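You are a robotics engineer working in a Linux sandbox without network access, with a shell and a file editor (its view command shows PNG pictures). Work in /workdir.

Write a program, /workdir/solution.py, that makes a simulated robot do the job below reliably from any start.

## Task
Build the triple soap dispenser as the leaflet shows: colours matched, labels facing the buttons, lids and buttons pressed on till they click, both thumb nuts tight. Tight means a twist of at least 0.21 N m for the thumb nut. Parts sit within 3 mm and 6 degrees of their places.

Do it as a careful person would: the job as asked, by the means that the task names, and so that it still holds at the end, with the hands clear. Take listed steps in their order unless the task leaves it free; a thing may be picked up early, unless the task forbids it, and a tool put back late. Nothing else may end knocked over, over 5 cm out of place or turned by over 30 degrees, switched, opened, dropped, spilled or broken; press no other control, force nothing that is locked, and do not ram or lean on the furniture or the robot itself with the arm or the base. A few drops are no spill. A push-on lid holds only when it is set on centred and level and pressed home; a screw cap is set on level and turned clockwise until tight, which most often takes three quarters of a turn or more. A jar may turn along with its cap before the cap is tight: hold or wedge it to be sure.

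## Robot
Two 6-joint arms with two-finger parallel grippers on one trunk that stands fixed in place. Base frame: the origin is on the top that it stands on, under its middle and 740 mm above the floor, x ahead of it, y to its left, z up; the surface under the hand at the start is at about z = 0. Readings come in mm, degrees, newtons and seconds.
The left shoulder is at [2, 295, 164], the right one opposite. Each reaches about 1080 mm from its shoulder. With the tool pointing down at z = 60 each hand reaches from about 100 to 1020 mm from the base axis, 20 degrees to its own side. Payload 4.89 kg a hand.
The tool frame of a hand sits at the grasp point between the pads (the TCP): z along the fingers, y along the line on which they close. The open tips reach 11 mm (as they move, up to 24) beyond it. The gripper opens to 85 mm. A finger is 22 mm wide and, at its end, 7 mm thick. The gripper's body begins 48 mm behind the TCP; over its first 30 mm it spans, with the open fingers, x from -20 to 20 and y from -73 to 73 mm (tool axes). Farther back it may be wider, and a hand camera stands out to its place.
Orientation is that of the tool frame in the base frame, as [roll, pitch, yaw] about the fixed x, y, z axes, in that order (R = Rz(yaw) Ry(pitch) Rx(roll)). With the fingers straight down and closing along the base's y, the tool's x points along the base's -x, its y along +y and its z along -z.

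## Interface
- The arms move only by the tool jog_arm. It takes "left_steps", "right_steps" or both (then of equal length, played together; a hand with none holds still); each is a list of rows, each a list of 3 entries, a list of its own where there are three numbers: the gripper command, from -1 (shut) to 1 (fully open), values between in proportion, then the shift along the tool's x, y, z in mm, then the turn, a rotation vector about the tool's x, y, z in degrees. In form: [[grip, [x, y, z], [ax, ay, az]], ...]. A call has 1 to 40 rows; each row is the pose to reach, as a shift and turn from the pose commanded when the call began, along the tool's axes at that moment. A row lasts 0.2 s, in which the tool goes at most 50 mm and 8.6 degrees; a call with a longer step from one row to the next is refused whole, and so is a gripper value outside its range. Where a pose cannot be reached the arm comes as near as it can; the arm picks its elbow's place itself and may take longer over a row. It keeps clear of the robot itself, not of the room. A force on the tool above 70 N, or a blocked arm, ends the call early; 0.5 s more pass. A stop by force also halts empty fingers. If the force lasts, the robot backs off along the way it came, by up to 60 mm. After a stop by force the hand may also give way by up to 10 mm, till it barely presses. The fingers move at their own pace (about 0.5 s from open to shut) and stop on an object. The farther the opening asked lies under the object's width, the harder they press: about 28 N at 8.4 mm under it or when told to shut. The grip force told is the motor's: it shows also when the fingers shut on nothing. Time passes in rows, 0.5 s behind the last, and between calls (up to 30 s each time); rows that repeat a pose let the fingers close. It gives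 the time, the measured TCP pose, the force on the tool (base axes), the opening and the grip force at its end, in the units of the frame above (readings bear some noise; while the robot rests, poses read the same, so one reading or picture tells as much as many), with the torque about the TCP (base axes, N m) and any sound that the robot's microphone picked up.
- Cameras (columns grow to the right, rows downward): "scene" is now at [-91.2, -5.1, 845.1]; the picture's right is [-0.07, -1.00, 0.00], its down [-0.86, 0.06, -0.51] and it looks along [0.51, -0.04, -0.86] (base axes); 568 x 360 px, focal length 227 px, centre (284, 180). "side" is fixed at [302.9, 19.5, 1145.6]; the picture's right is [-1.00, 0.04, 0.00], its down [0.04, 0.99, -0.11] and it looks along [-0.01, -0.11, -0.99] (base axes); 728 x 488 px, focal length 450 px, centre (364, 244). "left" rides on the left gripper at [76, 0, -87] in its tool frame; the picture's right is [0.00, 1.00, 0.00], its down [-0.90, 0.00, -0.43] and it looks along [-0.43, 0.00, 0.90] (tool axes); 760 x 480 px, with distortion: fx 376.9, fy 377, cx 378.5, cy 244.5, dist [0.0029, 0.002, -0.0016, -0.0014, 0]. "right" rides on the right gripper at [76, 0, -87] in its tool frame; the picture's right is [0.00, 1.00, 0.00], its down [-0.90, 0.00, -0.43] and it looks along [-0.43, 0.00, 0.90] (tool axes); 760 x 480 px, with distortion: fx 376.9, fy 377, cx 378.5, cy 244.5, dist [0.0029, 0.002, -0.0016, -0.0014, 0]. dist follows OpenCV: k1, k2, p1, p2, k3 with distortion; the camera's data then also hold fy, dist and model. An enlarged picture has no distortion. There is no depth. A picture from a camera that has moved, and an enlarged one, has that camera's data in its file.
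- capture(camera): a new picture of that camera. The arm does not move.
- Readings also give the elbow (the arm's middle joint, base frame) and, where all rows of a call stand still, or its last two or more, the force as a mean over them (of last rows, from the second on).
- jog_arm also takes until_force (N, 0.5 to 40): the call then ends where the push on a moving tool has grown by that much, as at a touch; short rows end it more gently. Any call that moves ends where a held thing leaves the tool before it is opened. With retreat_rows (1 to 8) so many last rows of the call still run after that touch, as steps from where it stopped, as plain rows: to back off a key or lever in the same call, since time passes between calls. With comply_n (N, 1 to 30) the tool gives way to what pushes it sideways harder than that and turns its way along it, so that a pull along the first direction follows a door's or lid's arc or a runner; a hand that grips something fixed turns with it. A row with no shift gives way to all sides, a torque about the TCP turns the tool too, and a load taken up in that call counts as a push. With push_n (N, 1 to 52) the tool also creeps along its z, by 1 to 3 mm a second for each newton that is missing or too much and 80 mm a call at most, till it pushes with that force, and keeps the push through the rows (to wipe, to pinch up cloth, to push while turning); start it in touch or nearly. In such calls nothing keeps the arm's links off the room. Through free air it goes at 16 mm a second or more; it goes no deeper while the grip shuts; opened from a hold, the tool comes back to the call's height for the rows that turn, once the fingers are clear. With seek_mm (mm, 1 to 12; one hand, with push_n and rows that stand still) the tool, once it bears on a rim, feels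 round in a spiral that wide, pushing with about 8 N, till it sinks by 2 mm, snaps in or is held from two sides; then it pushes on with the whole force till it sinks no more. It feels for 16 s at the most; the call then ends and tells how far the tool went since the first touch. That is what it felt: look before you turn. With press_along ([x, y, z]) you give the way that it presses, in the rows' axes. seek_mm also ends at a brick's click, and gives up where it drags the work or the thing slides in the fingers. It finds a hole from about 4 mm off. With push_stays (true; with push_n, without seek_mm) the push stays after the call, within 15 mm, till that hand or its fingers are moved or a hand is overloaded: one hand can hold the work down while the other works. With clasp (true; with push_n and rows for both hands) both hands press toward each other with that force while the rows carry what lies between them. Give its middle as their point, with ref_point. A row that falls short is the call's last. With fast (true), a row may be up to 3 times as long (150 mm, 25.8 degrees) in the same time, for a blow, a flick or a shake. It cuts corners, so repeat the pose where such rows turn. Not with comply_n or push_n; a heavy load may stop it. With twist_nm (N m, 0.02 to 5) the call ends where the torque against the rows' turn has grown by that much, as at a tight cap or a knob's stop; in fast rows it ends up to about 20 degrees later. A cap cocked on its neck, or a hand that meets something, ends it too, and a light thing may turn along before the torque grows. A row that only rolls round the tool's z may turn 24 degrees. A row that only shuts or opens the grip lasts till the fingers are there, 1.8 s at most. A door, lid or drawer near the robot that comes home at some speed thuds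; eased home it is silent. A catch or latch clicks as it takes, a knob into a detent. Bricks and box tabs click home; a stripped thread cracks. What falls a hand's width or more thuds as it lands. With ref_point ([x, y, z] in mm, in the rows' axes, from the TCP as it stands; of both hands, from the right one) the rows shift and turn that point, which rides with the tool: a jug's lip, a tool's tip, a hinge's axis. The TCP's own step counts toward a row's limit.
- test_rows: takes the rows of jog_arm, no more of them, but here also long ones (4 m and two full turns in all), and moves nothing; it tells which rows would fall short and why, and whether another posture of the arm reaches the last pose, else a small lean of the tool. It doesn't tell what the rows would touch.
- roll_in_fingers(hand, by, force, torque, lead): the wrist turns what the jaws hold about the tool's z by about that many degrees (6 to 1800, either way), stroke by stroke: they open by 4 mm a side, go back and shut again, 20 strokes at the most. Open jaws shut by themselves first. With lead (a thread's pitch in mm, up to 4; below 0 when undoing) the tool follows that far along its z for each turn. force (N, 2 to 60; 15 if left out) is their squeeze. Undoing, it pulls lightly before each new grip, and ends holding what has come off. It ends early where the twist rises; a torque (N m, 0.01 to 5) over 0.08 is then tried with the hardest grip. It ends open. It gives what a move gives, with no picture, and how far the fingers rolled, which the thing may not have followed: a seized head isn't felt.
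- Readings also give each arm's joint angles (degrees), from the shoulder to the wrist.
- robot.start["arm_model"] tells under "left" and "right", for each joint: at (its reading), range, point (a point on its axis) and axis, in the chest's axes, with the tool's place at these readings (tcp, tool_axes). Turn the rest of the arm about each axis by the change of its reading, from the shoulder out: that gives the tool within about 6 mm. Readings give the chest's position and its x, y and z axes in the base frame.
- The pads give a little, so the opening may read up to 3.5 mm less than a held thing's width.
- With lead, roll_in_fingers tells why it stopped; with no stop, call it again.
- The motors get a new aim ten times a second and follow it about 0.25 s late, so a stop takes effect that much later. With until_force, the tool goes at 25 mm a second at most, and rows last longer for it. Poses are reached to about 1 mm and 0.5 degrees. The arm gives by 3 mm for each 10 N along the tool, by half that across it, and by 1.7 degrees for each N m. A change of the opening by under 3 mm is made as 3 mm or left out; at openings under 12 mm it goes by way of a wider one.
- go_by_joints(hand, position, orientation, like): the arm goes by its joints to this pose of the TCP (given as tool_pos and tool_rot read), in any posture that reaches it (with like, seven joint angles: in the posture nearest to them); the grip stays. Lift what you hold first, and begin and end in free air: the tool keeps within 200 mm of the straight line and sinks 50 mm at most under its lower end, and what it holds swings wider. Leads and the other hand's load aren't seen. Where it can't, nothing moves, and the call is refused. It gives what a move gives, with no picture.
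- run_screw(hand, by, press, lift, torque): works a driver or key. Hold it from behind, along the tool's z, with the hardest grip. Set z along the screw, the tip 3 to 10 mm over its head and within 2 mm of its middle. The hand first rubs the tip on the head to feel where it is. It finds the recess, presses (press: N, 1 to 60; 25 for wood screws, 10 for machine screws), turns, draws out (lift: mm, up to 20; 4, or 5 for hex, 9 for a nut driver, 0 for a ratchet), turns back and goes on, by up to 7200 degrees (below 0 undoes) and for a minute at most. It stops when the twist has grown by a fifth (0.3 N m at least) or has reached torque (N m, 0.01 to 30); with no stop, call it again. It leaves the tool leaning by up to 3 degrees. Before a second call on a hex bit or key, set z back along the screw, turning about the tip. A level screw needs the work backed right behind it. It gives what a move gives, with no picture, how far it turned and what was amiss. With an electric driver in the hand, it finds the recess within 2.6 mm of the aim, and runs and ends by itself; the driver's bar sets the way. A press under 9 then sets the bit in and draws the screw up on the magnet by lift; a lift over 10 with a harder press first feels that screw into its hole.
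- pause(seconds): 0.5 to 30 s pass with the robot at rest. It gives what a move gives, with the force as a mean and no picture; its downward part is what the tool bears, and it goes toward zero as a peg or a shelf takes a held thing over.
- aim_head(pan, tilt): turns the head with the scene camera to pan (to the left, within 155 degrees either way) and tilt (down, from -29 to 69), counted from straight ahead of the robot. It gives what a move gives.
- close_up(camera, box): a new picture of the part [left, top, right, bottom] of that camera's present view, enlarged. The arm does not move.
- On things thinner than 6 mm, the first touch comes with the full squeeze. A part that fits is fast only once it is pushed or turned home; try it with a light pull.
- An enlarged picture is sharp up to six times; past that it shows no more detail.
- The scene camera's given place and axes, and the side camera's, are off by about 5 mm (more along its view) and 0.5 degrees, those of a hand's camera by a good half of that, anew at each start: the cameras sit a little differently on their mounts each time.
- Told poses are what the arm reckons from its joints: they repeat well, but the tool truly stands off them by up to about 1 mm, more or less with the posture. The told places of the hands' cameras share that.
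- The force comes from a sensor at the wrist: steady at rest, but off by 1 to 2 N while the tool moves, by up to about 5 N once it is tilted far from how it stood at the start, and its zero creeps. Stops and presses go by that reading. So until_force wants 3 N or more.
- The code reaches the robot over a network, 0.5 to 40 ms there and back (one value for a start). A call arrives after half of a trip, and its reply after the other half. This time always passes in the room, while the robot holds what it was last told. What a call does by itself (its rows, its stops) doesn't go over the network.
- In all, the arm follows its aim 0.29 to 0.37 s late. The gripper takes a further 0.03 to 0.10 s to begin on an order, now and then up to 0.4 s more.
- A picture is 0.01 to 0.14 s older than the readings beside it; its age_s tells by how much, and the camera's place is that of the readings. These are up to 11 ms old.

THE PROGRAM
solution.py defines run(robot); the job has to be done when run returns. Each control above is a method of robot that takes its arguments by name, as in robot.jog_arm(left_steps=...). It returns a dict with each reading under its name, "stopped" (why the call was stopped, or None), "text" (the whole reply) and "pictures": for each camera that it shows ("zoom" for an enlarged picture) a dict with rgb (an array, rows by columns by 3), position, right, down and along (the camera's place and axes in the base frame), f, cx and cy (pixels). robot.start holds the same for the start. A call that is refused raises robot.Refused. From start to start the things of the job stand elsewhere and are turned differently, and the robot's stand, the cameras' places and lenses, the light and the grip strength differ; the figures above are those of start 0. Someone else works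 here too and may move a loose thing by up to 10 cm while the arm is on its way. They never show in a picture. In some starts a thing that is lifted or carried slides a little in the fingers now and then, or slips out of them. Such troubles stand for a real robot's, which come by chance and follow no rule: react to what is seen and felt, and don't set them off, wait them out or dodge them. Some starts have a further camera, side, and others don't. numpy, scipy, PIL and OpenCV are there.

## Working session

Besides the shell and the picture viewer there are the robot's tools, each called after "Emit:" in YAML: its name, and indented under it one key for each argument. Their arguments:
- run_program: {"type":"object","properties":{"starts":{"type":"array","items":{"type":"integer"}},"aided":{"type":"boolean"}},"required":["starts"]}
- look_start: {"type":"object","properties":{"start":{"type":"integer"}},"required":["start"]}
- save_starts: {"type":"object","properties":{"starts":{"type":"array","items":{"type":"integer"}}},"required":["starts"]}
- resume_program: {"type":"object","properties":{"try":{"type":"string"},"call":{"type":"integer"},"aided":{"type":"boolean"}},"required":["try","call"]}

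Start 0 reads:
clock: 0.0
left_tool_pos: [559.3, 43.6, 322.9]
left_tool_rot: [-180.0, 0.0, -180.0]
left_contact_force: [0.0, 0.0, 0.0]
left_ft_torque: [0.0, 0.0, 0.0]
left_opening: 85.0
left_grasp_force: 0.0
left_joint angles: [24.6, 16.2, 0.0, 74.8, 91.1, 90.0, 24.6]
left_elbow: [165.0, 364.0, 571.9]
right_tool_pos: [438.9, -405.2, 366.2]
right_tool_rot: [179.9, 0.0, 180.0]
right_contact_force: [0.0, 0.0, 0.0]
right_ft_torque: [0.0, 0.0, 0.0]
right_opening: 85.0
right_grasp_force: 0.0
right_joint angles: [-18.5, -18.5, 0.0, 102.5, 83.9, 89.9, -18.5]
right_elbow: [-66.0, -370.9, 567.0]
chest position: [-0.2, -0.2, 164.0]
chest axes: [[1.0, 0.0, 0.0], [0.0, 1.0, 0.0], [0.0, 0.0, 1.0]]
head pan, tilt: [-4.2, 59.5]
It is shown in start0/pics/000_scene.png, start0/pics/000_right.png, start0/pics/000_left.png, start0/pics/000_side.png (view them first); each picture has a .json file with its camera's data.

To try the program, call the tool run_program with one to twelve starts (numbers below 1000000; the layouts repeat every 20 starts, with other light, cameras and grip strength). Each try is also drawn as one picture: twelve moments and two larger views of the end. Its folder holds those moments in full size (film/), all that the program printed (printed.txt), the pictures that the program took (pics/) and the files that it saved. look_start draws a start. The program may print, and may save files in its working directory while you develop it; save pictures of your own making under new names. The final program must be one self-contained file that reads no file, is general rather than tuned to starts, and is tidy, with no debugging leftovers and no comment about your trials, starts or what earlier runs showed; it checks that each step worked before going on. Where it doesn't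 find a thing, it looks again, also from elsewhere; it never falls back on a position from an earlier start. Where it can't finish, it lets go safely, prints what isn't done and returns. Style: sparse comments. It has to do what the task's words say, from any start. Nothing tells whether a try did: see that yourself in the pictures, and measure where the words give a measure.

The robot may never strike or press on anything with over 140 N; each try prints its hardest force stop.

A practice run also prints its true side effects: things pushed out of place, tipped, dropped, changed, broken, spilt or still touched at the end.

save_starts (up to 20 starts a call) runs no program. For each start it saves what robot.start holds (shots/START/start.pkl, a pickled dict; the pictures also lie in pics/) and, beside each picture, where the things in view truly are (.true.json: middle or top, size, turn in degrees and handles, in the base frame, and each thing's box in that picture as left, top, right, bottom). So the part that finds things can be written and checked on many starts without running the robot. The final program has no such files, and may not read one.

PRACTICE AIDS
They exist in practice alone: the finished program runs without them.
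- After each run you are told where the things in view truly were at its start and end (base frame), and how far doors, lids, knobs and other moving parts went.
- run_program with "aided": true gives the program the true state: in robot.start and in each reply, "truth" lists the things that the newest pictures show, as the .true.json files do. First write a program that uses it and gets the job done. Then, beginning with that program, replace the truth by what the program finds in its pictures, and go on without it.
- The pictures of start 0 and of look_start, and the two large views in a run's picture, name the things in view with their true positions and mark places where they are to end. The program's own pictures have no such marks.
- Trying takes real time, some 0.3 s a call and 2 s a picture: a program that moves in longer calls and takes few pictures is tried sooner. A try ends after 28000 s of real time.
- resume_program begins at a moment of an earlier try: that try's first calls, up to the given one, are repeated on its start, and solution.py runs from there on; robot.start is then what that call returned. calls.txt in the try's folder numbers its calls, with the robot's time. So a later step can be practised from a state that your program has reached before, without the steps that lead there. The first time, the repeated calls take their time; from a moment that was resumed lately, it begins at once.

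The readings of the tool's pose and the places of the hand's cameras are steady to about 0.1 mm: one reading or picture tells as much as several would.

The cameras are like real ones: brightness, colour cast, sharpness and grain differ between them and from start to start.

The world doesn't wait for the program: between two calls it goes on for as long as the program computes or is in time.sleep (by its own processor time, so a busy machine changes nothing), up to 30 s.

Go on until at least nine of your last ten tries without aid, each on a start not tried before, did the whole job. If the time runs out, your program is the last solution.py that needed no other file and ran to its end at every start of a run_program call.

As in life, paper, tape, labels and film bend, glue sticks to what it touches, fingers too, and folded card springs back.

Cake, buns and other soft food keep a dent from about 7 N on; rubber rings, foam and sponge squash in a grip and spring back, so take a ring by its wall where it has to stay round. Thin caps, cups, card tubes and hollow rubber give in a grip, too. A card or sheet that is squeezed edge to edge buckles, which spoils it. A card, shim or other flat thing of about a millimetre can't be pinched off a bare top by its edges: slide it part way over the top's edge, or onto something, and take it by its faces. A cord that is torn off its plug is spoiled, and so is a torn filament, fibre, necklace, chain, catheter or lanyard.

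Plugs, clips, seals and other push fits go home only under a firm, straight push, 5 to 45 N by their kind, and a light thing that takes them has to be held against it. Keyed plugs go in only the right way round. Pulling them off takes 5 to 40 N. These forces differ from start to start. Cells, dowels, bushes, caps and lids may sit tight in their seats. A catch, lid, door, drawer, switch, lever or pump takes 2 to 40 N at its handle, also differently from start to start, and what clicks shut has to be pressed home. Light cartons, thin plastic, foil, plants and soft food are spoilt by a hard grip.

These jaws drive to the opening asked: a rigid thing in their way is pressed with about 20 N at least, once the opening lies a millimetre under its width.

```bash
cd /workdir; ls -laR . | head -60; cat start0/pics/*.json; nproc; free -g; python3 -c "import cv2,scipy,numpy;print(cv2.__version__,scipy.__version__,numpy.__version__)"; pip list 2>/dev/null
```

```text
.:
total 16
drwxr-xr-x  4 agent agent 4096 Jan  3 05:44 .
drwxr-xr-x 22 root  root  4096 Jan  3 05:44 ..
drwxr-xr-x  2 agent agent 4096 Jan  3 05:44 pics
drwxr-xr-x  3 agent agent 4096 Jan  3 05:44 start0

./pics:
total 8
drwxr-xr-x 2 agent agent 4096 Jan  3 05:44 .
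drwxr-xr-x 4 agent agent 4096 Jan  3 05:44 ..

./start0:
total 12
drwxr-xr-x 3 agent agent 4096 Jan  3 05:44 .
drwxr-xr-x 4 agent agent 4096 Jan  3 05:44 ..
drwxr-xr-x 2 agent agent 4096 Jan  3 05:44 pics

./start0/pics:
total 1952
drwxr-xr-x 2 agent agent   4096 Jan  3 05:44 .
drwxr-xr-x 3 agent agent   4096 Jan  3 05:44 ..
-rw-r--r-- 1 agent agent    269 Jan  1  1970 000_left.json
-rw-r--r-- 1 agent agent 551249 Jan  1  1970 000_left.png
-rw-r--r-- 1 agent agent    271 Jan  1  1970 000_right.json
-rw-r--r-- 1 agent agent 548556 Jan  1  1970 000_right.png
-rw-r--r-- 1 agent agent    194 Jan  1  1970 000_scene.json
-rw-r--r-- 1 agent agent 312255 Jan  1  1970 000_scene.png
-rw-r--r-- 1 agent agent    193 Jan  1  1970 000_side.json
-rw-r--r-- 1 agent agent 554741 Jan  1  1970 000_side.png
{"position": [482.3, 44.2, 409.8], "right": [0.0002, 1.0, 0.0008], "down": [0.9034, -0.0005, 0.4289], "along": [0.4289, 0.0006, -0.9034], "f": 376.9, "cx": 378.5, "cy": 244.5, "fy": 377.0, "dist": [0.0029, 0.002, -0.0016, -0.0014, 0], "model": "radial", "age_s": 0.023}{"position": [362.1, -406.3, 452.7], "right": [0.0002, 1.0, 0.0033], "down": [0.9035, -0.0017, 0.4284], "along": [0.4284, 0.0029, -0.9035], "f": 376.9, "cx": 378.5, "cy": 244.5, "fy": 377.0, "dist": [0.0029, 0.002, -0.0016, -0.0014, 0], "model": "radial", "age_s": 0.021}{"position": [-91.2, -5.1, 845.1], "right": [-0.0739, -0.9973, 0.0], "down": [-0.8593, 0.0637, -0.5074], "along": [0.506, -0.0375, -0.8617], "f": 227.2, "cx": 284.0, "cy": 180.0, "age_s": 0.035}{"position": [302.9, 19.5, 1145.6], "right": [-0.9991, 0.0433, 0.0], "down": [0.043, 0.9925, -0.1147], "along": [-0.005, -0.1146, -0.9934], "f": 450.0, "cx": 364.0, "cy": 244.0, "age_s": 0.035}2
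               total        used        free      shared  buff/cache   available
Mem:               3           0           3           0           0           3
Swap:              0           0           0
4.12.0 1.16.1 2.3.5
```

View /workdir/start0/pics/000_scene.png

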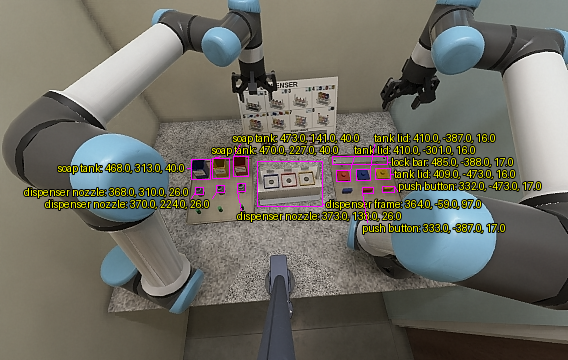

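View /workdir/start0/pics/000_right.png

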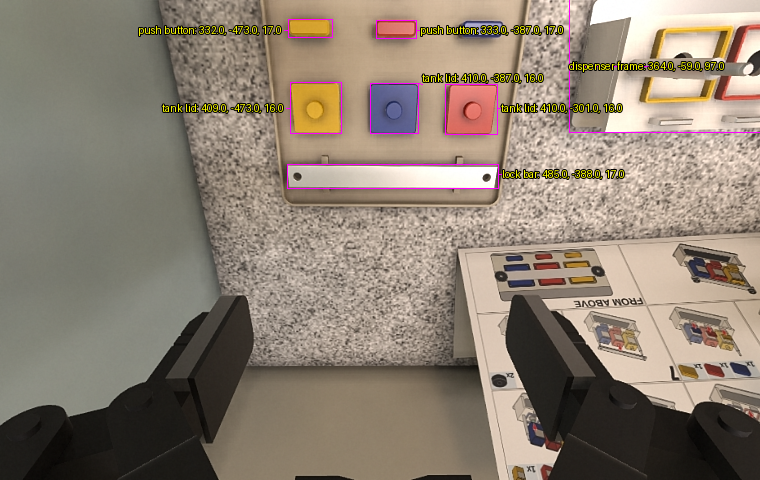

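View /workdir/start0/pics/000_left.png

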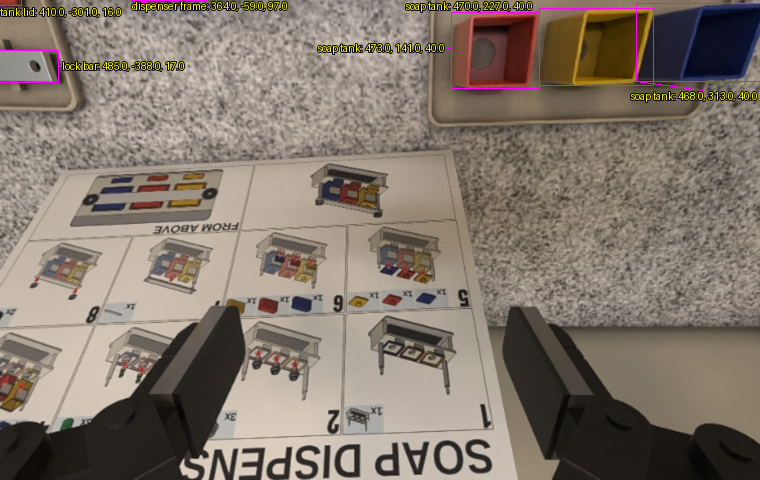

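View /workdir/start0/pics/000_side.png

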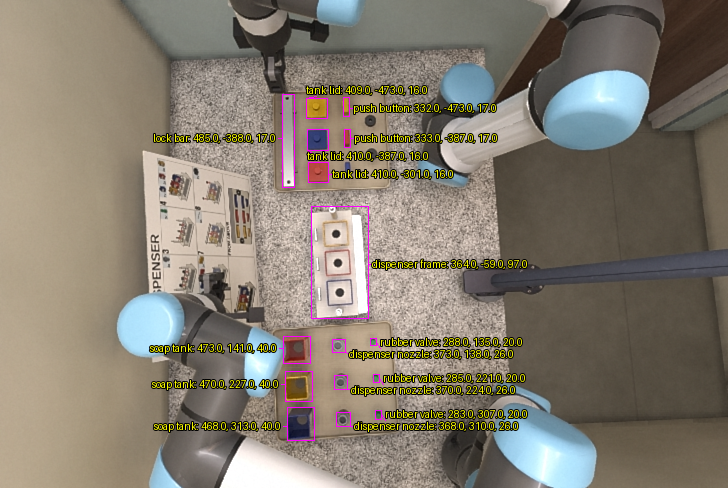

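Emit:
save_starts:
  starts: [0,1,2,3,4,5,6,7,8,9,10,11,12,13,14,15,16,17,18,19]

```text
shots/0: start.pkl, pics/000_scene.true.json, pics/000_right.true.json, pics/000_left.true.json, pics/000_side.true.json
shots/1: start.pkl, pics/000_scene.true.json, pics/000_right.true.json, pics/000_left.true.json, pics/000_side.true.json
shots/2: start.pkl, pics/000_scene.true.json, pics/000_right.true.json, pics/000_left.true.json, pics/000_side.true.json
shots/3: start.pkl, pics/000_scene.true.json, pics/000_right.true.json, pics/000_left.true.json, pics/000_side.true.json
shots/4: start.pkl, pics/000_scene.true.json, pics/000_right.true.json, pics/000_left.true.json, pics/000_side.true.json
shots/5: start.pkl, pics/000_scene.true.json, pics/000_right.true.json, pics/000_left.true.json, pics/000_side.true.json
shots/6: start.pkl, pics/000_scene.true.json, pics/000_right.true.json, pics/000_left.true.json, pics/000_side.true.json
shots/7: start.pkl, pics/000_scene.true.json, pics/000_right.true.json, pics/000_left.true.json, pics/000_side.true.json
shots/8: start.pkl, pics/000_scene.true.json, pics/000_right.true.json, pics/000_left.true.json, pics/000_side.true.json
shots/9: start.pkl, pics/000_scene.true.json, pics/000_right.true.json, pics/000_left.true.json, pics/000_side.true.json
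shots/10: start.pkl, pics/000_scene.true.json, pics/000_right.true.json, pics/000_left.true.json, pics/000_side.true.json
shots/11: start.pkl, pics/000_scene.true.json, pics/000_right.true.json, pics/000_left.true.json, pics/000_side.true.json
shots/12: start.pkl, pics/000_scene.true.json, pics/000_right.true.json, pics/000_left.true.json, pics/000_side.true.json
shots/13: start.pkl, pics/000_scene.true.json, pics/000_right.true.json, pics/000_left.true.json, pics/000_side.true.json
shots/14: start.pkl, pics/000_scene.true.json, pics/000_right.true.json, pics/000_left.true.json, pics/000_side.true.json
shots/15: start.pkl, pics/000_scene.true.json, pics/000_right.true.json, pics/000_left.true.json, pics/000_side.true.json
shots/16: start.pkl, pics/000_scene.true.json, pics/000_right.true.json, pics/000_left.true.json, pics/000_side.true.json
shots/17: start.pkl, pics/000_scene.true.json, pics/000_right.true.json, pics/000_left.true.json, pics/000_side.true.json
shots/18: start.pkl, pics/000_scene.true.json, pics/000_right.true.json, pics/000_left.true.json, pics/000_side.true.json
shots/19: start.pkl, pics/000_scene.true.json, pics/000_right.true.json, pics/000_left.true.json, pics/000_side.true.json
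```

```bash
cd /workdir; ls shots/0 shots/0/pics; for f in shots/0/pics/*.true.json; do echo $f; cat $f; echo; done; python3 -c "
import pickle
d=pickle.load(open('shots/0/start.pkl','rb'))
for k,v in d.items():
    if k=='pictures':
        for c,p in v.items(): print(c,{a:(b if a!='rgb' else b.shape) for a,b in p.items()})
    else: print(k,':',v)
"
```

```text
shots/0:
pics
start.pkl

shots/0/pics:
000_left.json
000_left.png
000_left.true.json
000_right.json
000_right.png
000_right.true.json
000_scene.json
000_scene.png
000_scene.true.json
000_side.json
000_side.png
000_side.true.json
shots/0/pics/000_left.true.json
{"time_s": 0.0, "things": [{"name": "dispenser frame", "centre": [364.0, -59.0, 97.0], "size": [250.0, 126.0, 195.0], "yaw": 92.0, "tilt": 0, "foot_top_z": [0.0, 195.0], "box": [132, -3, 206, 0]}, {"name": "dispenser nozzle", "centre": [368.0, 310.0, 26.0], "size": [32.0, 32.0, 43.0], "yaw": -88.0, "tilt": 0, "foot_top_z": [4.0, 47.0]}, {"name": "rubber valve", "centre": [283.0, 307.0, 20.0], "size": [15.0, 15.0, 31.0], "yaw": -88.0, "tilt": 0, "foot_top_z": [4.0, 35.0]}, {"name": "soap tank", "centre": [470.0, 227.0, 40.0], "size": [52.0, 52.0, 72.0], "yaw": -88.0, "tilt": 0, "foot_top_z": [4.0, 76.0], "box": [539, 8, 653, 85]}, {"name": "dispenser nozzle", "centre": [370.0, 224.0, 26.0], "size": [32.0, 32.0, 43.0], "yaw": -88.0, "tilt": 0, "foot_top_z": [4.0, 47.0]}, {"name": "rubber valve", "centre": [285.0, 221.0, 20.0], "size": [15.0, 15.0, 31.0], "yaw": -88.0, "tilt": 0, "foot_top_z": [4.0, 35.0]}, {"name": "soap tank", "centre": [473.0, 141.0, 40.0], "size": [52.0, 52.0, 72.0], "yaw": -88.0, "tilt": 0, "foot_top_z": [4.0, 76.0], "box": [451, 12, 539, 88]}, {"name": "dispenser nozzle", "centre": [373.0, 138.0, 26.0], "size": [32.0, 32.0, 43.0], "yaw":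 -88.0, "tilt": 0, "foot_top_z": [4.0, 47.0]}, {"name": "rubber valve", "centre": [288.0, 135.0, 20.0], "size": [15.0, 15.0, 31.0], "yaw": -88.0, "tilt": 0, "foot_top_z": [4.0, 35.0]}, {"name": "soap tank", "centre": [468.0, 313.0, 40.0], "size": [52.0, 52.0, 72.0], "yaw": -88.0, "tilt": 0, "foot_top_z": [4.0, 76.0], "box": [636, 3, 769, 81]}, {"name": "lock bar", "centre": [485.0, -388.0, 17.0], "size": [246.0, 26.0, 8.0], "yaw": -90.0, "tilt": 0, "foot_top_z": [13.0, 21.0], "box": [-15, 50, 58, 82]}, {"name": "tank lid", "centre": [409.0, -473.0, 16.0], "size": [52.0, 52.0, 24.0], "yaw": -90.0, "tilt": 0, "foot_top_z": [4.0, 28.0]}, {"name": "push button", "centre": [332.0, -473.0, 17.0], "size": [40.0, 14.0, 25.0], "yaw": -90.0, "tilt": 0, "foot_top_z": [4.0, 29.0]}, {"name": "tank lid", "centre": [410.0, -301.0, 16.0], "size": [52.0, 52.0, 24.0], "yaw": -90.0, "tilt": 0, "foot_top_z": [4.0, 28.0], "box": [-16, -4, 21, 5]}, {"name": "push button", "centre": [333.0, -387.0, 17.0], "size": [40.0, 14.0, 25.0], "yaw": -90.0, "tilt": 0, "foot_top_z": [4.0, 29.0]}, {"name": "tank lid", "centre": [410.0, -387.0, 16.0], "size": [52.0, 52.0, 24.0], "yaw": -90.0, "tilt": 0, "foot_top_z": [4.0, 28.0]}]}
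shots/0/pics/000_right.true.json
{"time_s": 0.0, "things": [{"name": "dispenser frame", "centre": [364.0, -59.0, 97.0], "size": [250.0, 126.0, 195.0], "yaw": 92.0, "tilt": 0, "foot_top_z": [0.0, 195.0], "box": [569, -3, 769, 132]}, {"name": "dispenser nozzle", "centre": [368.0, 310.0, 26.0], "size": [32.0, 32.0, 43.0], "yaw": -88.0, "tilt": 0, "foot_top_z": [4.0, 47.0]}, {"name": "rubber valve", "centre": [283.0, 307.0, 20.0], "size": [15.0, 15.0, 31.0], "yaw": -88.0, "tilt": 0, "foot_top_z": [4.0, 35.0]}, {"name": "soap tank", "centre": [470.0, 227.0, 40.0], "size": [52.0, 52.0, 72.0], "yaw": -88.0, "tilt": 0, "foot_top_z": [4.0, 76.0]}, {"name": "dispenser nozzle", "centre": [370.0, 224.0, 26.0], "size": [32.0, 32.0, 43.0], "yaw": -88.0, "tilt": 0, "foot_top_z": [4.0, 47.0]}, {"name": "rubber valve", "centre": [285.0, 221.0, 20.0], "size": [15.0, 15.0, 31.0], "yaw": -88.0, "tilt": 0, "foot_top_z": [4.0, 35.0]}, {"name": "soap tank", "centre": [473.0, 141.0, 40.0], "size": [52.0, 52.0, 72.0], "yaw": -88.0, "tilt": 0, "foot_top_z": [4.0, 76.0]}, {"name": "dispenser nozzle", "centre": [373.0, 138.0, 26.0], "size": [32.0, 32.0, 43.0], "yaw": -88.0, "tilt": 0, "foot_top_z": [4.0, 47.0]}, {"name": "rubber valve", "centre": [288.0, 135.0, 20.0], "size": [15.0, 15.0, 31.0], "yaw": -88.0, "tilt": 0, "foot_top_z": [4.0, 35.0]}, {"name": "soap tank", "centre": [468.0, 313.0, 40.0], "size": [52.0, 52.0, 72.0], "yaw": -88.0, "tilt": 0, "foot_top_z": [4.0, 76.0]}, {"name": "lock bar", "centre": [485.0, -388.0, 17.0], "size": [246.0, 26.0, 8.0], "yaw": -90.0, "tilt": 0, "foot_top_z": [13.0, 21.0], "box": [287, 164, 498, 188]}, {"name": "tank lid", "centre": [409.0, -473.0, 16.0], "size": [52.0, 52.0, 24.0], "yaw": -90.0, "tilt": 0, "foot_top_z": [4.0, 28.0], "box": [290, 82, 341, 133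]}, {"name": "push button", "centre": [332.0, -473.0, 17.0], "size": [40.0, 14.0, 25.0], "yaw": -90.0, "tilt": 0, "foot_top_z": [4.0, 29.0], "box": [288, 19, 332, 37]}, {"name": "tank lid", "centre": [410.0, -301.0, 16.0], "size": [52.0, 52.0, 24.0], "yaw": -90.0, "tilt": 0, "foot_top_z": [4.0, 28.0], "box": [445, 84, 497, 134]}, {"name": "push button", "centre": [333.0, -387.0, 17.0], "size": [40.0, 14.0, 25.0], "yaw": -90.0, "tilt": 0, "foot_top_z": [4.0, 29.0], "box": [376, 20, 416, 38]}, {"name": "tank lid", "centre": [410.0, -387.0, 16.0], "size": [52.0, 52.0, 24.0], "yaw": -90.0, "tilt": 0, "foot_top_z": [4.0, 28.0], "box": [370, 83, 418, 133]}]}
shots/0/pics/000_scene.true.json
{"time_s": 0.0, "things": [{"name": "dispenser frame", "centre": [364.0, -59.0, 97.0], "size": [250.0, 126.0, 195.0], "yaw": 92.0, "tilt": 0, "foot_top_z": [0.0, 195.0], "box": [257, 161, 322, 206]}, {"name": "dispenser nozzle", "centre": [368.0, 310.0, 26.0], "size": [32.0, 32.0, 43.0], "yaw": -88.0, "tilt": 0, "foot_top_z": [4.0, 47.0], "box": [195, 187, 203, 194]}, {"name": "rubber valve", "centre": [283.0, 307.0, 20.0], "size": [15.0, 15.0, 31.0], "yaw": -88.0, "tilt": 0, "foot_top_z": [4.0, 35.0]}, {"name": "soap tank", "centre": [470.0, 227.0, 40.0], "size": [52.0, 52.0, 72.0], "yaw": -88.0, "tilt": 0, "foot_top_z": [4.0, 76.0], "box": [212, 158, 229, 178]}, {"name": "dispenser nozzle", "centre": [370.0, 224.0, 26.0], "size": [32.0, 32.0, 43.0], "yaw": -88.0, "tilt": 0, "foot_top_z": [4.0, 47.0], "box": [216, 185, 224, 192]}, {"name": "rubber valve", "centre": [285.0, 221.0, 20.0], "size": [15.0, 15.0, 31.0], "yaw": -88.0, "tilt": 0, "foot_top_z": [4.0, 35.0]}, {"name": "soap tank", "centre": [473.0, 141.0, 40.0], "size": [52.0, 52.0, 72.0], "yaw": -88.0, "tilt": 0, "foot_top_z": [4.0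, 76.0], "box": [233, 156, 248, 176]}, {"name": "dispenser nozzle", "centre": [373.0, 138.0, 26.0], "size": [32.0, 32.0, 43.0], "yaw": -88.0, "tilt": 0, "foot_top_z": [4.0, 47.0], "box": [237, 183, 245, 191]}, {"name": "rubber valve", "centre": [288.0, 135.0, 20.0], "size": [15.0, 15.0, 31.0], "yaw": -88.0, "tilt": 0, "foot_top_z": [4.0, 35.0]}, {"name": "soap tank", "centre": [468.0, 313.0, 40.0], "size": [52.0, 52.0, 72.0], "yaw": -88.0, "tilt": 0, "foot_top_z": [4.0, 76.0], "box": [191, 159, 210, 179]}, {"name": "lock bar", "centre": [485.0, -388.0, 17.0], "size": [246.0, 26.0, 8.0], "yaw": -90.0, "tilt": 0, "foot_top_z": [13.0, 21.0], "box": [332, 156, 387, 164]}, {"name": "tank lid", "centre": [409.0, -473.0, 16.0], "size": [52.0, 52.0, 24.0], "yaw": -90.0, "tilt": 0, "foot_top_z": [4.0, 28.0], "box": [375, 168, 390, 179]}, {"name": "push button", "centre": [332.0, -473.0, 17.0], "size": [40.0, 14.0, 25.0], "yaw": -90.0, "tilt": 0, "foot_top_z": [4.0, 29.0], "box": [382, 186, 394, 192]}, {"name": "tank lid", "centre": [410.0, -301.0, 16.0], "size": [52.0, 52.0, 24.0], "yaw": -90.0, "tilt": 0, "foot_top_z": [4.0, 28.0], "box": [336, 170, 350, 181]}, {"name": "push button", "centre": [333.0, -387.0, 17.0], "size": [40.0, 14.0, 25.0], "yaw": -90.0, "tilt": 0, "foot_top_z": [4.0, 29.0], "box": [362, 187, 373, 193]}, {"name": "tank lid", "centre": [410.0, -387.0, 16.0], "size": [52.0, 52.0, 24.0], "yaw": -90.0, "tilt": 0, "foot_top_z": [4.0, 28.0], "box": [356, 169, 370, 180]}]}
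shots/0/pics/000_side.true.json
{"time_s": 0.0, "things": [{"name": "dispenser frame", "centre": [364.0, -59.0, 97.0], "size": [250.0, 126.0, 195.0], "yaw": 92.0, "tilt": 0, "foot_top_z": [0.0, 195.0], "box": [311, 206, 368, 318]}, {"name": "dispenser nozzle", "centre": [368.0, 310.0, 26.0], "size": [32.0, 32.0, 43.0], "yaw": -88.0, "tilt": 0, "foot_top_z": [4.0, 47.0], "box": [336, 412, 350, 426]}, {"name": "rubber valve", "centre": [283.0, 307.0, 20.0], "size": [15.0, 15.0, 31.0], "yaw": -88.0, "tilt": 0, "foot_top_z": [4.0, 35.0], "box": [375, 410, 381, 419]}, {"name": "soap tank", "centre": [470.0, 227.0, 40.0], "size": [52.0, 52.0, 72.0], "yaw": -88.0, "tilt": 0, "foot_top_z": [4.0, 76.0], "box": [285, 371, 312, 401]}, {"name": "dispenser nozzle", "centre": [370.0, 224.0, 26.0], "size": [32.0, 32.0, 43.0], "yaw": -88.0, "tilt": 0, "foot_top_z": [4.0, 47.0], "box": [334, 375, 347, 389]}, {"name": "rubber valve", "centre": [285.0, 221.0, 20.0], "size": [15.0, 15.0, 31.0], "yaw": -88.0, "tilt": 0, "foot_top_z": [4.0, 35.0], "box": [373, 374, 379, 382]}, {"name": "soap tank", "centre": [473.0, 141.0, 40.0], "size": [52.0, 52.0, 72.0], "yaw": -88.0, "tilt": 0, "foot_top_z": [4.0, 76.0], "box": [283, 336, 310, 363]}, {"name": "dispenser nozzle", "centre": [373.0, 138.0, 26.0], "size": [32.0, 32.0, 43.0], "yaw": -88.0, "tilt": 0, "foot_top_z": [4.0, 47.0], "box": [332, 339, 345, 352]}, {"name": "rubber valve", "centre": [288.0, 135.0, 20.0], "size": [15.0, 15.0, 31.0], "yaw": -88.0, "tilt": 0, "foot_top_z": [4.0, 35.0], "box": [370, 338, 376, 345]}, {"name": "soap tank", "centre": [468.0, 313.0, 40.0], "size": [52.0, 52.0, 72.0], "yaw": -88.0, "tilt": 0, "foot_top_z": [4.0, 76.0], "box": [287, 407, 314, 440]}, {"name": "lock bar", "centre": [485.0, -388.0, 17.0], "size": [246.0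, 26.0, 8.0], "yaw": -90.0, "tilt": 0, "foot_top_z": [13.0, 21.0], "box": [282, 94, 294, 187]}, {"name": "tank lid", "centre": [409.0, -473.0, 16.0], "size": [52.0, 52.0, 24.0], "yaw": -90.0, "tilt": 0, "foot_top_z": [4.0, 28.0], "box": [306, 98, 327, 118]}, {"name": "push button", "centre": [332.0, -473.0, 17.0], "size": [40.0, 14.0, 25.0], "yaw": -90.0, "tilt": 0, "foot_top_z": [4.0, 29.0], "box": [343, 97, 349, 116]}, {"name": "tank lid", "centre": [410.0, -301.0, 16.0], "size": [52.0, 52.0, 24.0], "yaw": -90.0, "tilt": 0, "foot_top_z": [4.0, 28.0], "box": [308, 162, 328, 182]}, {"name": "push button", "centre": [333.0, -387.0, 17.0], "size": [40.0, 14.0, 25.0], "yaw": -90.0, "tilt": 0, "foot_top_z": [4.0, 29.0], "box": [344, 129, 350, 147]}, {"name": "tank lid", "centre": [410.0, -387.0, 16.0], "size": [52.0, 52.0, 24.0], "yaw": -90.0, "tilt": 0, "foot_top_z": [4.0, 28.0], "box": [307, 129, 328, 150]}]}
stopped : None
text : clock: 0.0
left_tool_pos: [559.3, 43.6, 322.9]
left_tool_rot: [-180.0, 0.0, -180.0]
left_contact_force: [0.0, 0.0, 0.0]
left_ft_torque: [0.0, 0.0, 0.0]
left_opening: 85.0
left_grasp_force: 0.0
left_joint angles: [24.6, 16.2, 0.0, 74.8, 91.1, 90.0, 24.6]
left_elbow: [165.0, 364.0, 571.9]
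right_tool_pos: [438.9, -405.2, 366.2]
right_tool_rot: [179.9, 0.0, 180.0]
right_contact_force: [0.0, 0.0, 0.0]
right_ft_torque: [0.0, 0.0, 0.0]
right_opening: 85.0
right_grasp_force: 0.0
right_joint angles: [-18.5, -18.5, 0.0, 102.5, 83.9, 89.9, -18.5]
right_elbow: [-66.0, -370.9, 567.0]
chest position: [-0.2, -0.2, 164.0]
chest axes: [[1.0, 0.0, 0.0], [0.0, 1.0, 0.0], [0.0, 0.0, 1.0]]
head pan, tilt: [-4.2, 59.5]
clock : 0.0
left_tool_pos : [559.3, 43.6, 322.9]
left_tool_rot : [-180.0, 0.0, -180.0]
left_contact_force : [0.0, 0.0, 0.0]
left_ft_torque : [0.0, 0.0, 0.0]
left_opening : 85.0
left_grasp_force : 0.0
left_joint angles : [24.6, 16.2, 0.0, 74.8, 91.1, 90.0, 24.6]
left_elbow : [165.0, 364.0, 571.9]
right_tool_pos : [438.9, -405.2, 366.2]
right_tool_rot : [179.9, 0.0, 180.0]
right_contact_force : [0.0, 0.0, 0.0]
right_ft_torque : [0.0, 0.0, 0.0]
right_opening : 85.0
right_grasp_force : 0.0
right_joint angles : [-18.5, -18.5, 0.0, 102.5, 83.9, 89.9, -18.5]
right_elbow : [-66.0, -370.9, 567.0]
chest position : [-0.2, -0.2, 164.0]
chest axes : [[1.0, 0.0, 0.0], [0.0, 1.0, 0.0], [0.0, 0.0, 1.0]]
head pan, tilt : [-4.2, 59.5]
scene {'position': array([-91.2,  -5.1, 845.1]), 'right': array([-0.0739, -0.9973,  0.    ]), 'down': array([-0.8593,  0.0637, -0.5074]), 'along': array([ 0.506 , -0.0375, -0.8617]), 'f': 227.2, 'cx': 284.0, 'cy': 180.0, 'age_s': 0.035, 'rgb': (360, 568, 3)}
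right {'position': array([ 362.1, -406.3,  452.7]), 'right': array([2.0e-04, 1.0e+00, 3.3e-03]), 'down': array([ 0.9035, -0.0017,  0.4284]), 'along': array([ 0.4284,  0.0029, -0.9035]), 'f': 376.9, 'cx': 378.5, 'cy': 244.5, 'fy': 377.0, 'dist': array([ 0.0029,  0.002 , -0.0016, -0.0014,  0.    ]), 'model': 'radial', 'age_s': 0.021, 'rgb': (480, 760, 3)}
left {'position': array([482.3,  44.2, 409.8]), 'right': array([2.e-04, 1.e+00, 8.e-04]), 'down': array([ 9.034e-01, -5.000e-04,  4.289e-01]), 'along': array([ 4.289e-01,  6.000e-04, -9.034e-01]), 'f': 376.9, 'cx': 378.5, 'cy': 244.5, 'fy': 377.0, 'dist': array([ 0.0029,  0.002 , -0.0016, -0.0014,  0.    ]), 'model': 'radial', 'age_s': 0.023, 'rgb': (480, 760, 3)}
side {'position': array([ 302.9,   19.5, 1145.6]), 'right': array([-0.9991,  0.0433,  0.    ]), 'down': array([ 0.043 ,  0.9925, -0.1147]), 'along': array([-0.005 , -0.1146, -0.9934]), 'f': 450.0, 'cx': 364.0, 'cy': 244.0, 'age_s': 0.035, 'rgb': (488, 728, 3)}
arm_model : {'left': {'at': [24.63, 16.22, 0.0, 74.85, 91.06, 89.97, 24.63], 'range': [[-170.0, 170.0], [-95.0, 112.0], [0.0, 0.0], [2.0, 164.0], [-66.0, 273.0], [-170.0, 170.0], [-175.0, 175.0]], 'point': [[60.0, 420.0, 0.0], [2.5, 294.6, 0.0], [2.5, 294.6, 0.0], [165.0, 364.2, 408.1], [521.2, 200.8, 400.9], [468.3, 85.4, 400.9], [559.2, 43.7, 300.9]], 'axis': [[0.0, 0.0, -1.0], [0.4167, 0.909, 0.0], [0.0, 0.0, 0.0], [0.4167, 0.909, 0.0], [-0.4167, -0.909, 0.0], [0.909, -0.4167, 0.0], [0.0002, 0.0005, 1.0]], 'slides': [False, False, False, False, False, False, False], 'tcp': [559.2, 43.6, 158.8], 'tool_axes': [[-1.0, 0.0, 0.0002], [0.0, 1.0, -0.0005], [-0.0002, -0.0005, -1.0]]}, 'right': {'at': [-18.52, -18.51, 0.0, 102.46, 83.9, 89.9, -18.53], 'range': [[-170.0, 170.0], [-95.0, 112.0], [0.0, 0.0], [2.0,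 164.0], [-66.0, 273.0], [-170.0, 170.0], [-175.0, 175.0]], 'point': [[60.0, -420.0, 0.0], [103.8, -289.1, 0.0], [103.8, -289.1, 0.0], [-65.7, -370.5, 403.1], [303.9, -494.3, 444.4], [344.3, -373.9, 444.4], [439.0, -405.5, 344.3]], 'axis': [[0.0, 0.0, 1.0], [0.3176, 0.9482, 0.0], [0.0, 0.0, 0.0], [0.3176, 0.9482, 0.0], [-0.3176, -0.9482, 0.0], [-0.9482, 0.3176, 0.0009], [-0.0003, 0.0019, -1.0]], 'slides': [False, False, False, False, False, False, False], 'tcp': [439.0, -405.2, 202.2], 'tool_axes': [[-1.0, -0.0002, 0.0003], [-0.0002, 1.0, 0.0019], [-0.0003, 0.0019, -1.0]]}}
```

```bash
cd /workdir; cat > summ.py <<'E'
import json,pickle,glob
import numpy as np
from PIL import Image
ims=[]
for s in range(20):
    d=pickle.load(open(f'shots/{s}/start.pkl','rb'))
    t=json.load(open(f'shots/{s}/pics/000_scene.true.json'))
    print(s,list(d['pictures']),d['left_tool_pos'],d['right_tool_pos'],d['chest position'],d['head pan, tilt'],d['arm_model']['left']['point'][0],d['arm_model']['right']['point'][0])
    for c,p in d['pictures'].items(): print('    ',c,p['rgb'].shape,p['f'],p['position'],p.get('dist'))
    for th in sorted(t['things'],key=lambda a:a['name']): print('   ',th['name'],th['centre'],th['size'],th['yaw'])
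E
python3 summ.py | head -150
```

```text
0 ['scene', 'right', 'left', 'side'] [559.3, 43.6, 322.9] [438.9, -405.2, 366.2] [-0.2, -0.2, 164.0] [-4.2, 59.5] [60.0, 420.0, 0.0] [60.0, -420.0, 0.0]
     scene (360, 568, 3) 227.2 [-91.2  -5.1 845.1] None
     right (480, 760, 3) 376.9 [ 362.1 -406.3  452.7] [ 0.0029  0.002  -0.0016 -0.0014  0.    ]
     left (480, 760, 3) 376.9 [482.3  44.2 409.8] [ 0.0029  0.002  -0.0016 -0.0014  0.    ]
     side (488, 728, 3) 450.0 [ 302.9   19.5 1145.6] None
    dispenser frame [364.0, -59.0, 97.0] [250.0, 126.0, 195.0] 92.0
    dispenser nozzle [368.0, 310.0, 26.0] [32.0, 32.0, 43.0] -88.0
    dispenser nozzle [370.0, 224.0, 26.0] [32.0, 32.0, 43.0] -88.0
    dispenser nozzle [373.0, 138.0, 26.0] [32.0, 32.0, 43.0] -88.0
    lock bar [485.0, -388.0, 17.0] [246.0, 26.0, 8.0] -90.0
    push button [332.0, -473.0, 17.0] [40.0, 14.0, 25.0] -90.0
    push button [333.0, -387.0, 17.0] [40.0, 14.0, 25.0] -90.0
    rubber valve [283.0, 307.0, 20.0] [15.0, 15.0, 31.0] -88.0
    rubber valve [285.0, 221.0, 20.0] [15.0, 15.0, 31.0] -88.0
    rubber valve [288.0, 135.0, 20.0] [15.0, 15.0, 31.0] -88.0
    soap tank [470.0, 227.0, 40.0] [52.0, 52.0, 72.0] -88.0
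    soap tank [473.0, 141.0, 40.0] [52.0, 52.0, 72.0] -88.0
    soap tank [468.0, 313.0, 40.0] [52.0, 52.0, 72.0] -88.0
    tank lid [409.0, -473.0, 16.0] [52.0, 52.0, 24.0] -90.0
    tank lid [410.0, -301.0, 16.0] [52.0, 52.0, 24.0] -90.0
    tank lid [410.0, -387.0, 16.0] [52.0, 52.0, 24.0] -90.0Traceback (most recent call last):
  File "/workdir/summ.py", line 8, in <module>
    print(s,list(d['pictures']),d['left_tool_pos'],d['right_tool_pos'],d['chest position'],d['head pan, tilt'],d['arm_model']['left']['point'][0],d['arm_model']['right']['point'][0])
                                                                                           ~^^^^^^^^^^^^^^^^^^
KeyError: 'head pan, tilt'
```

```bash
cd /workdir; python3 -c "
import pickle,numpy as np
from PIL import Image
for cam in ['side','scene']:
  for part in range(2):
    W=Image.new('RGB',(4*500,3*340))
    for i,s in enumerate(range(part*10,part*10+10)):
        d=pickle.load(open(f'shots/{s}/start.pkl','rb'))
        if cam in d['pictures']:
            W.paste(Image.fromarray(d['pictures'][cam]['rgb']).resize((500,340)),((i%4)*500,(i//4)*340))
    W.save(f'pics/m_{cam}{part}.png')
"
```

```text
(no output)
```

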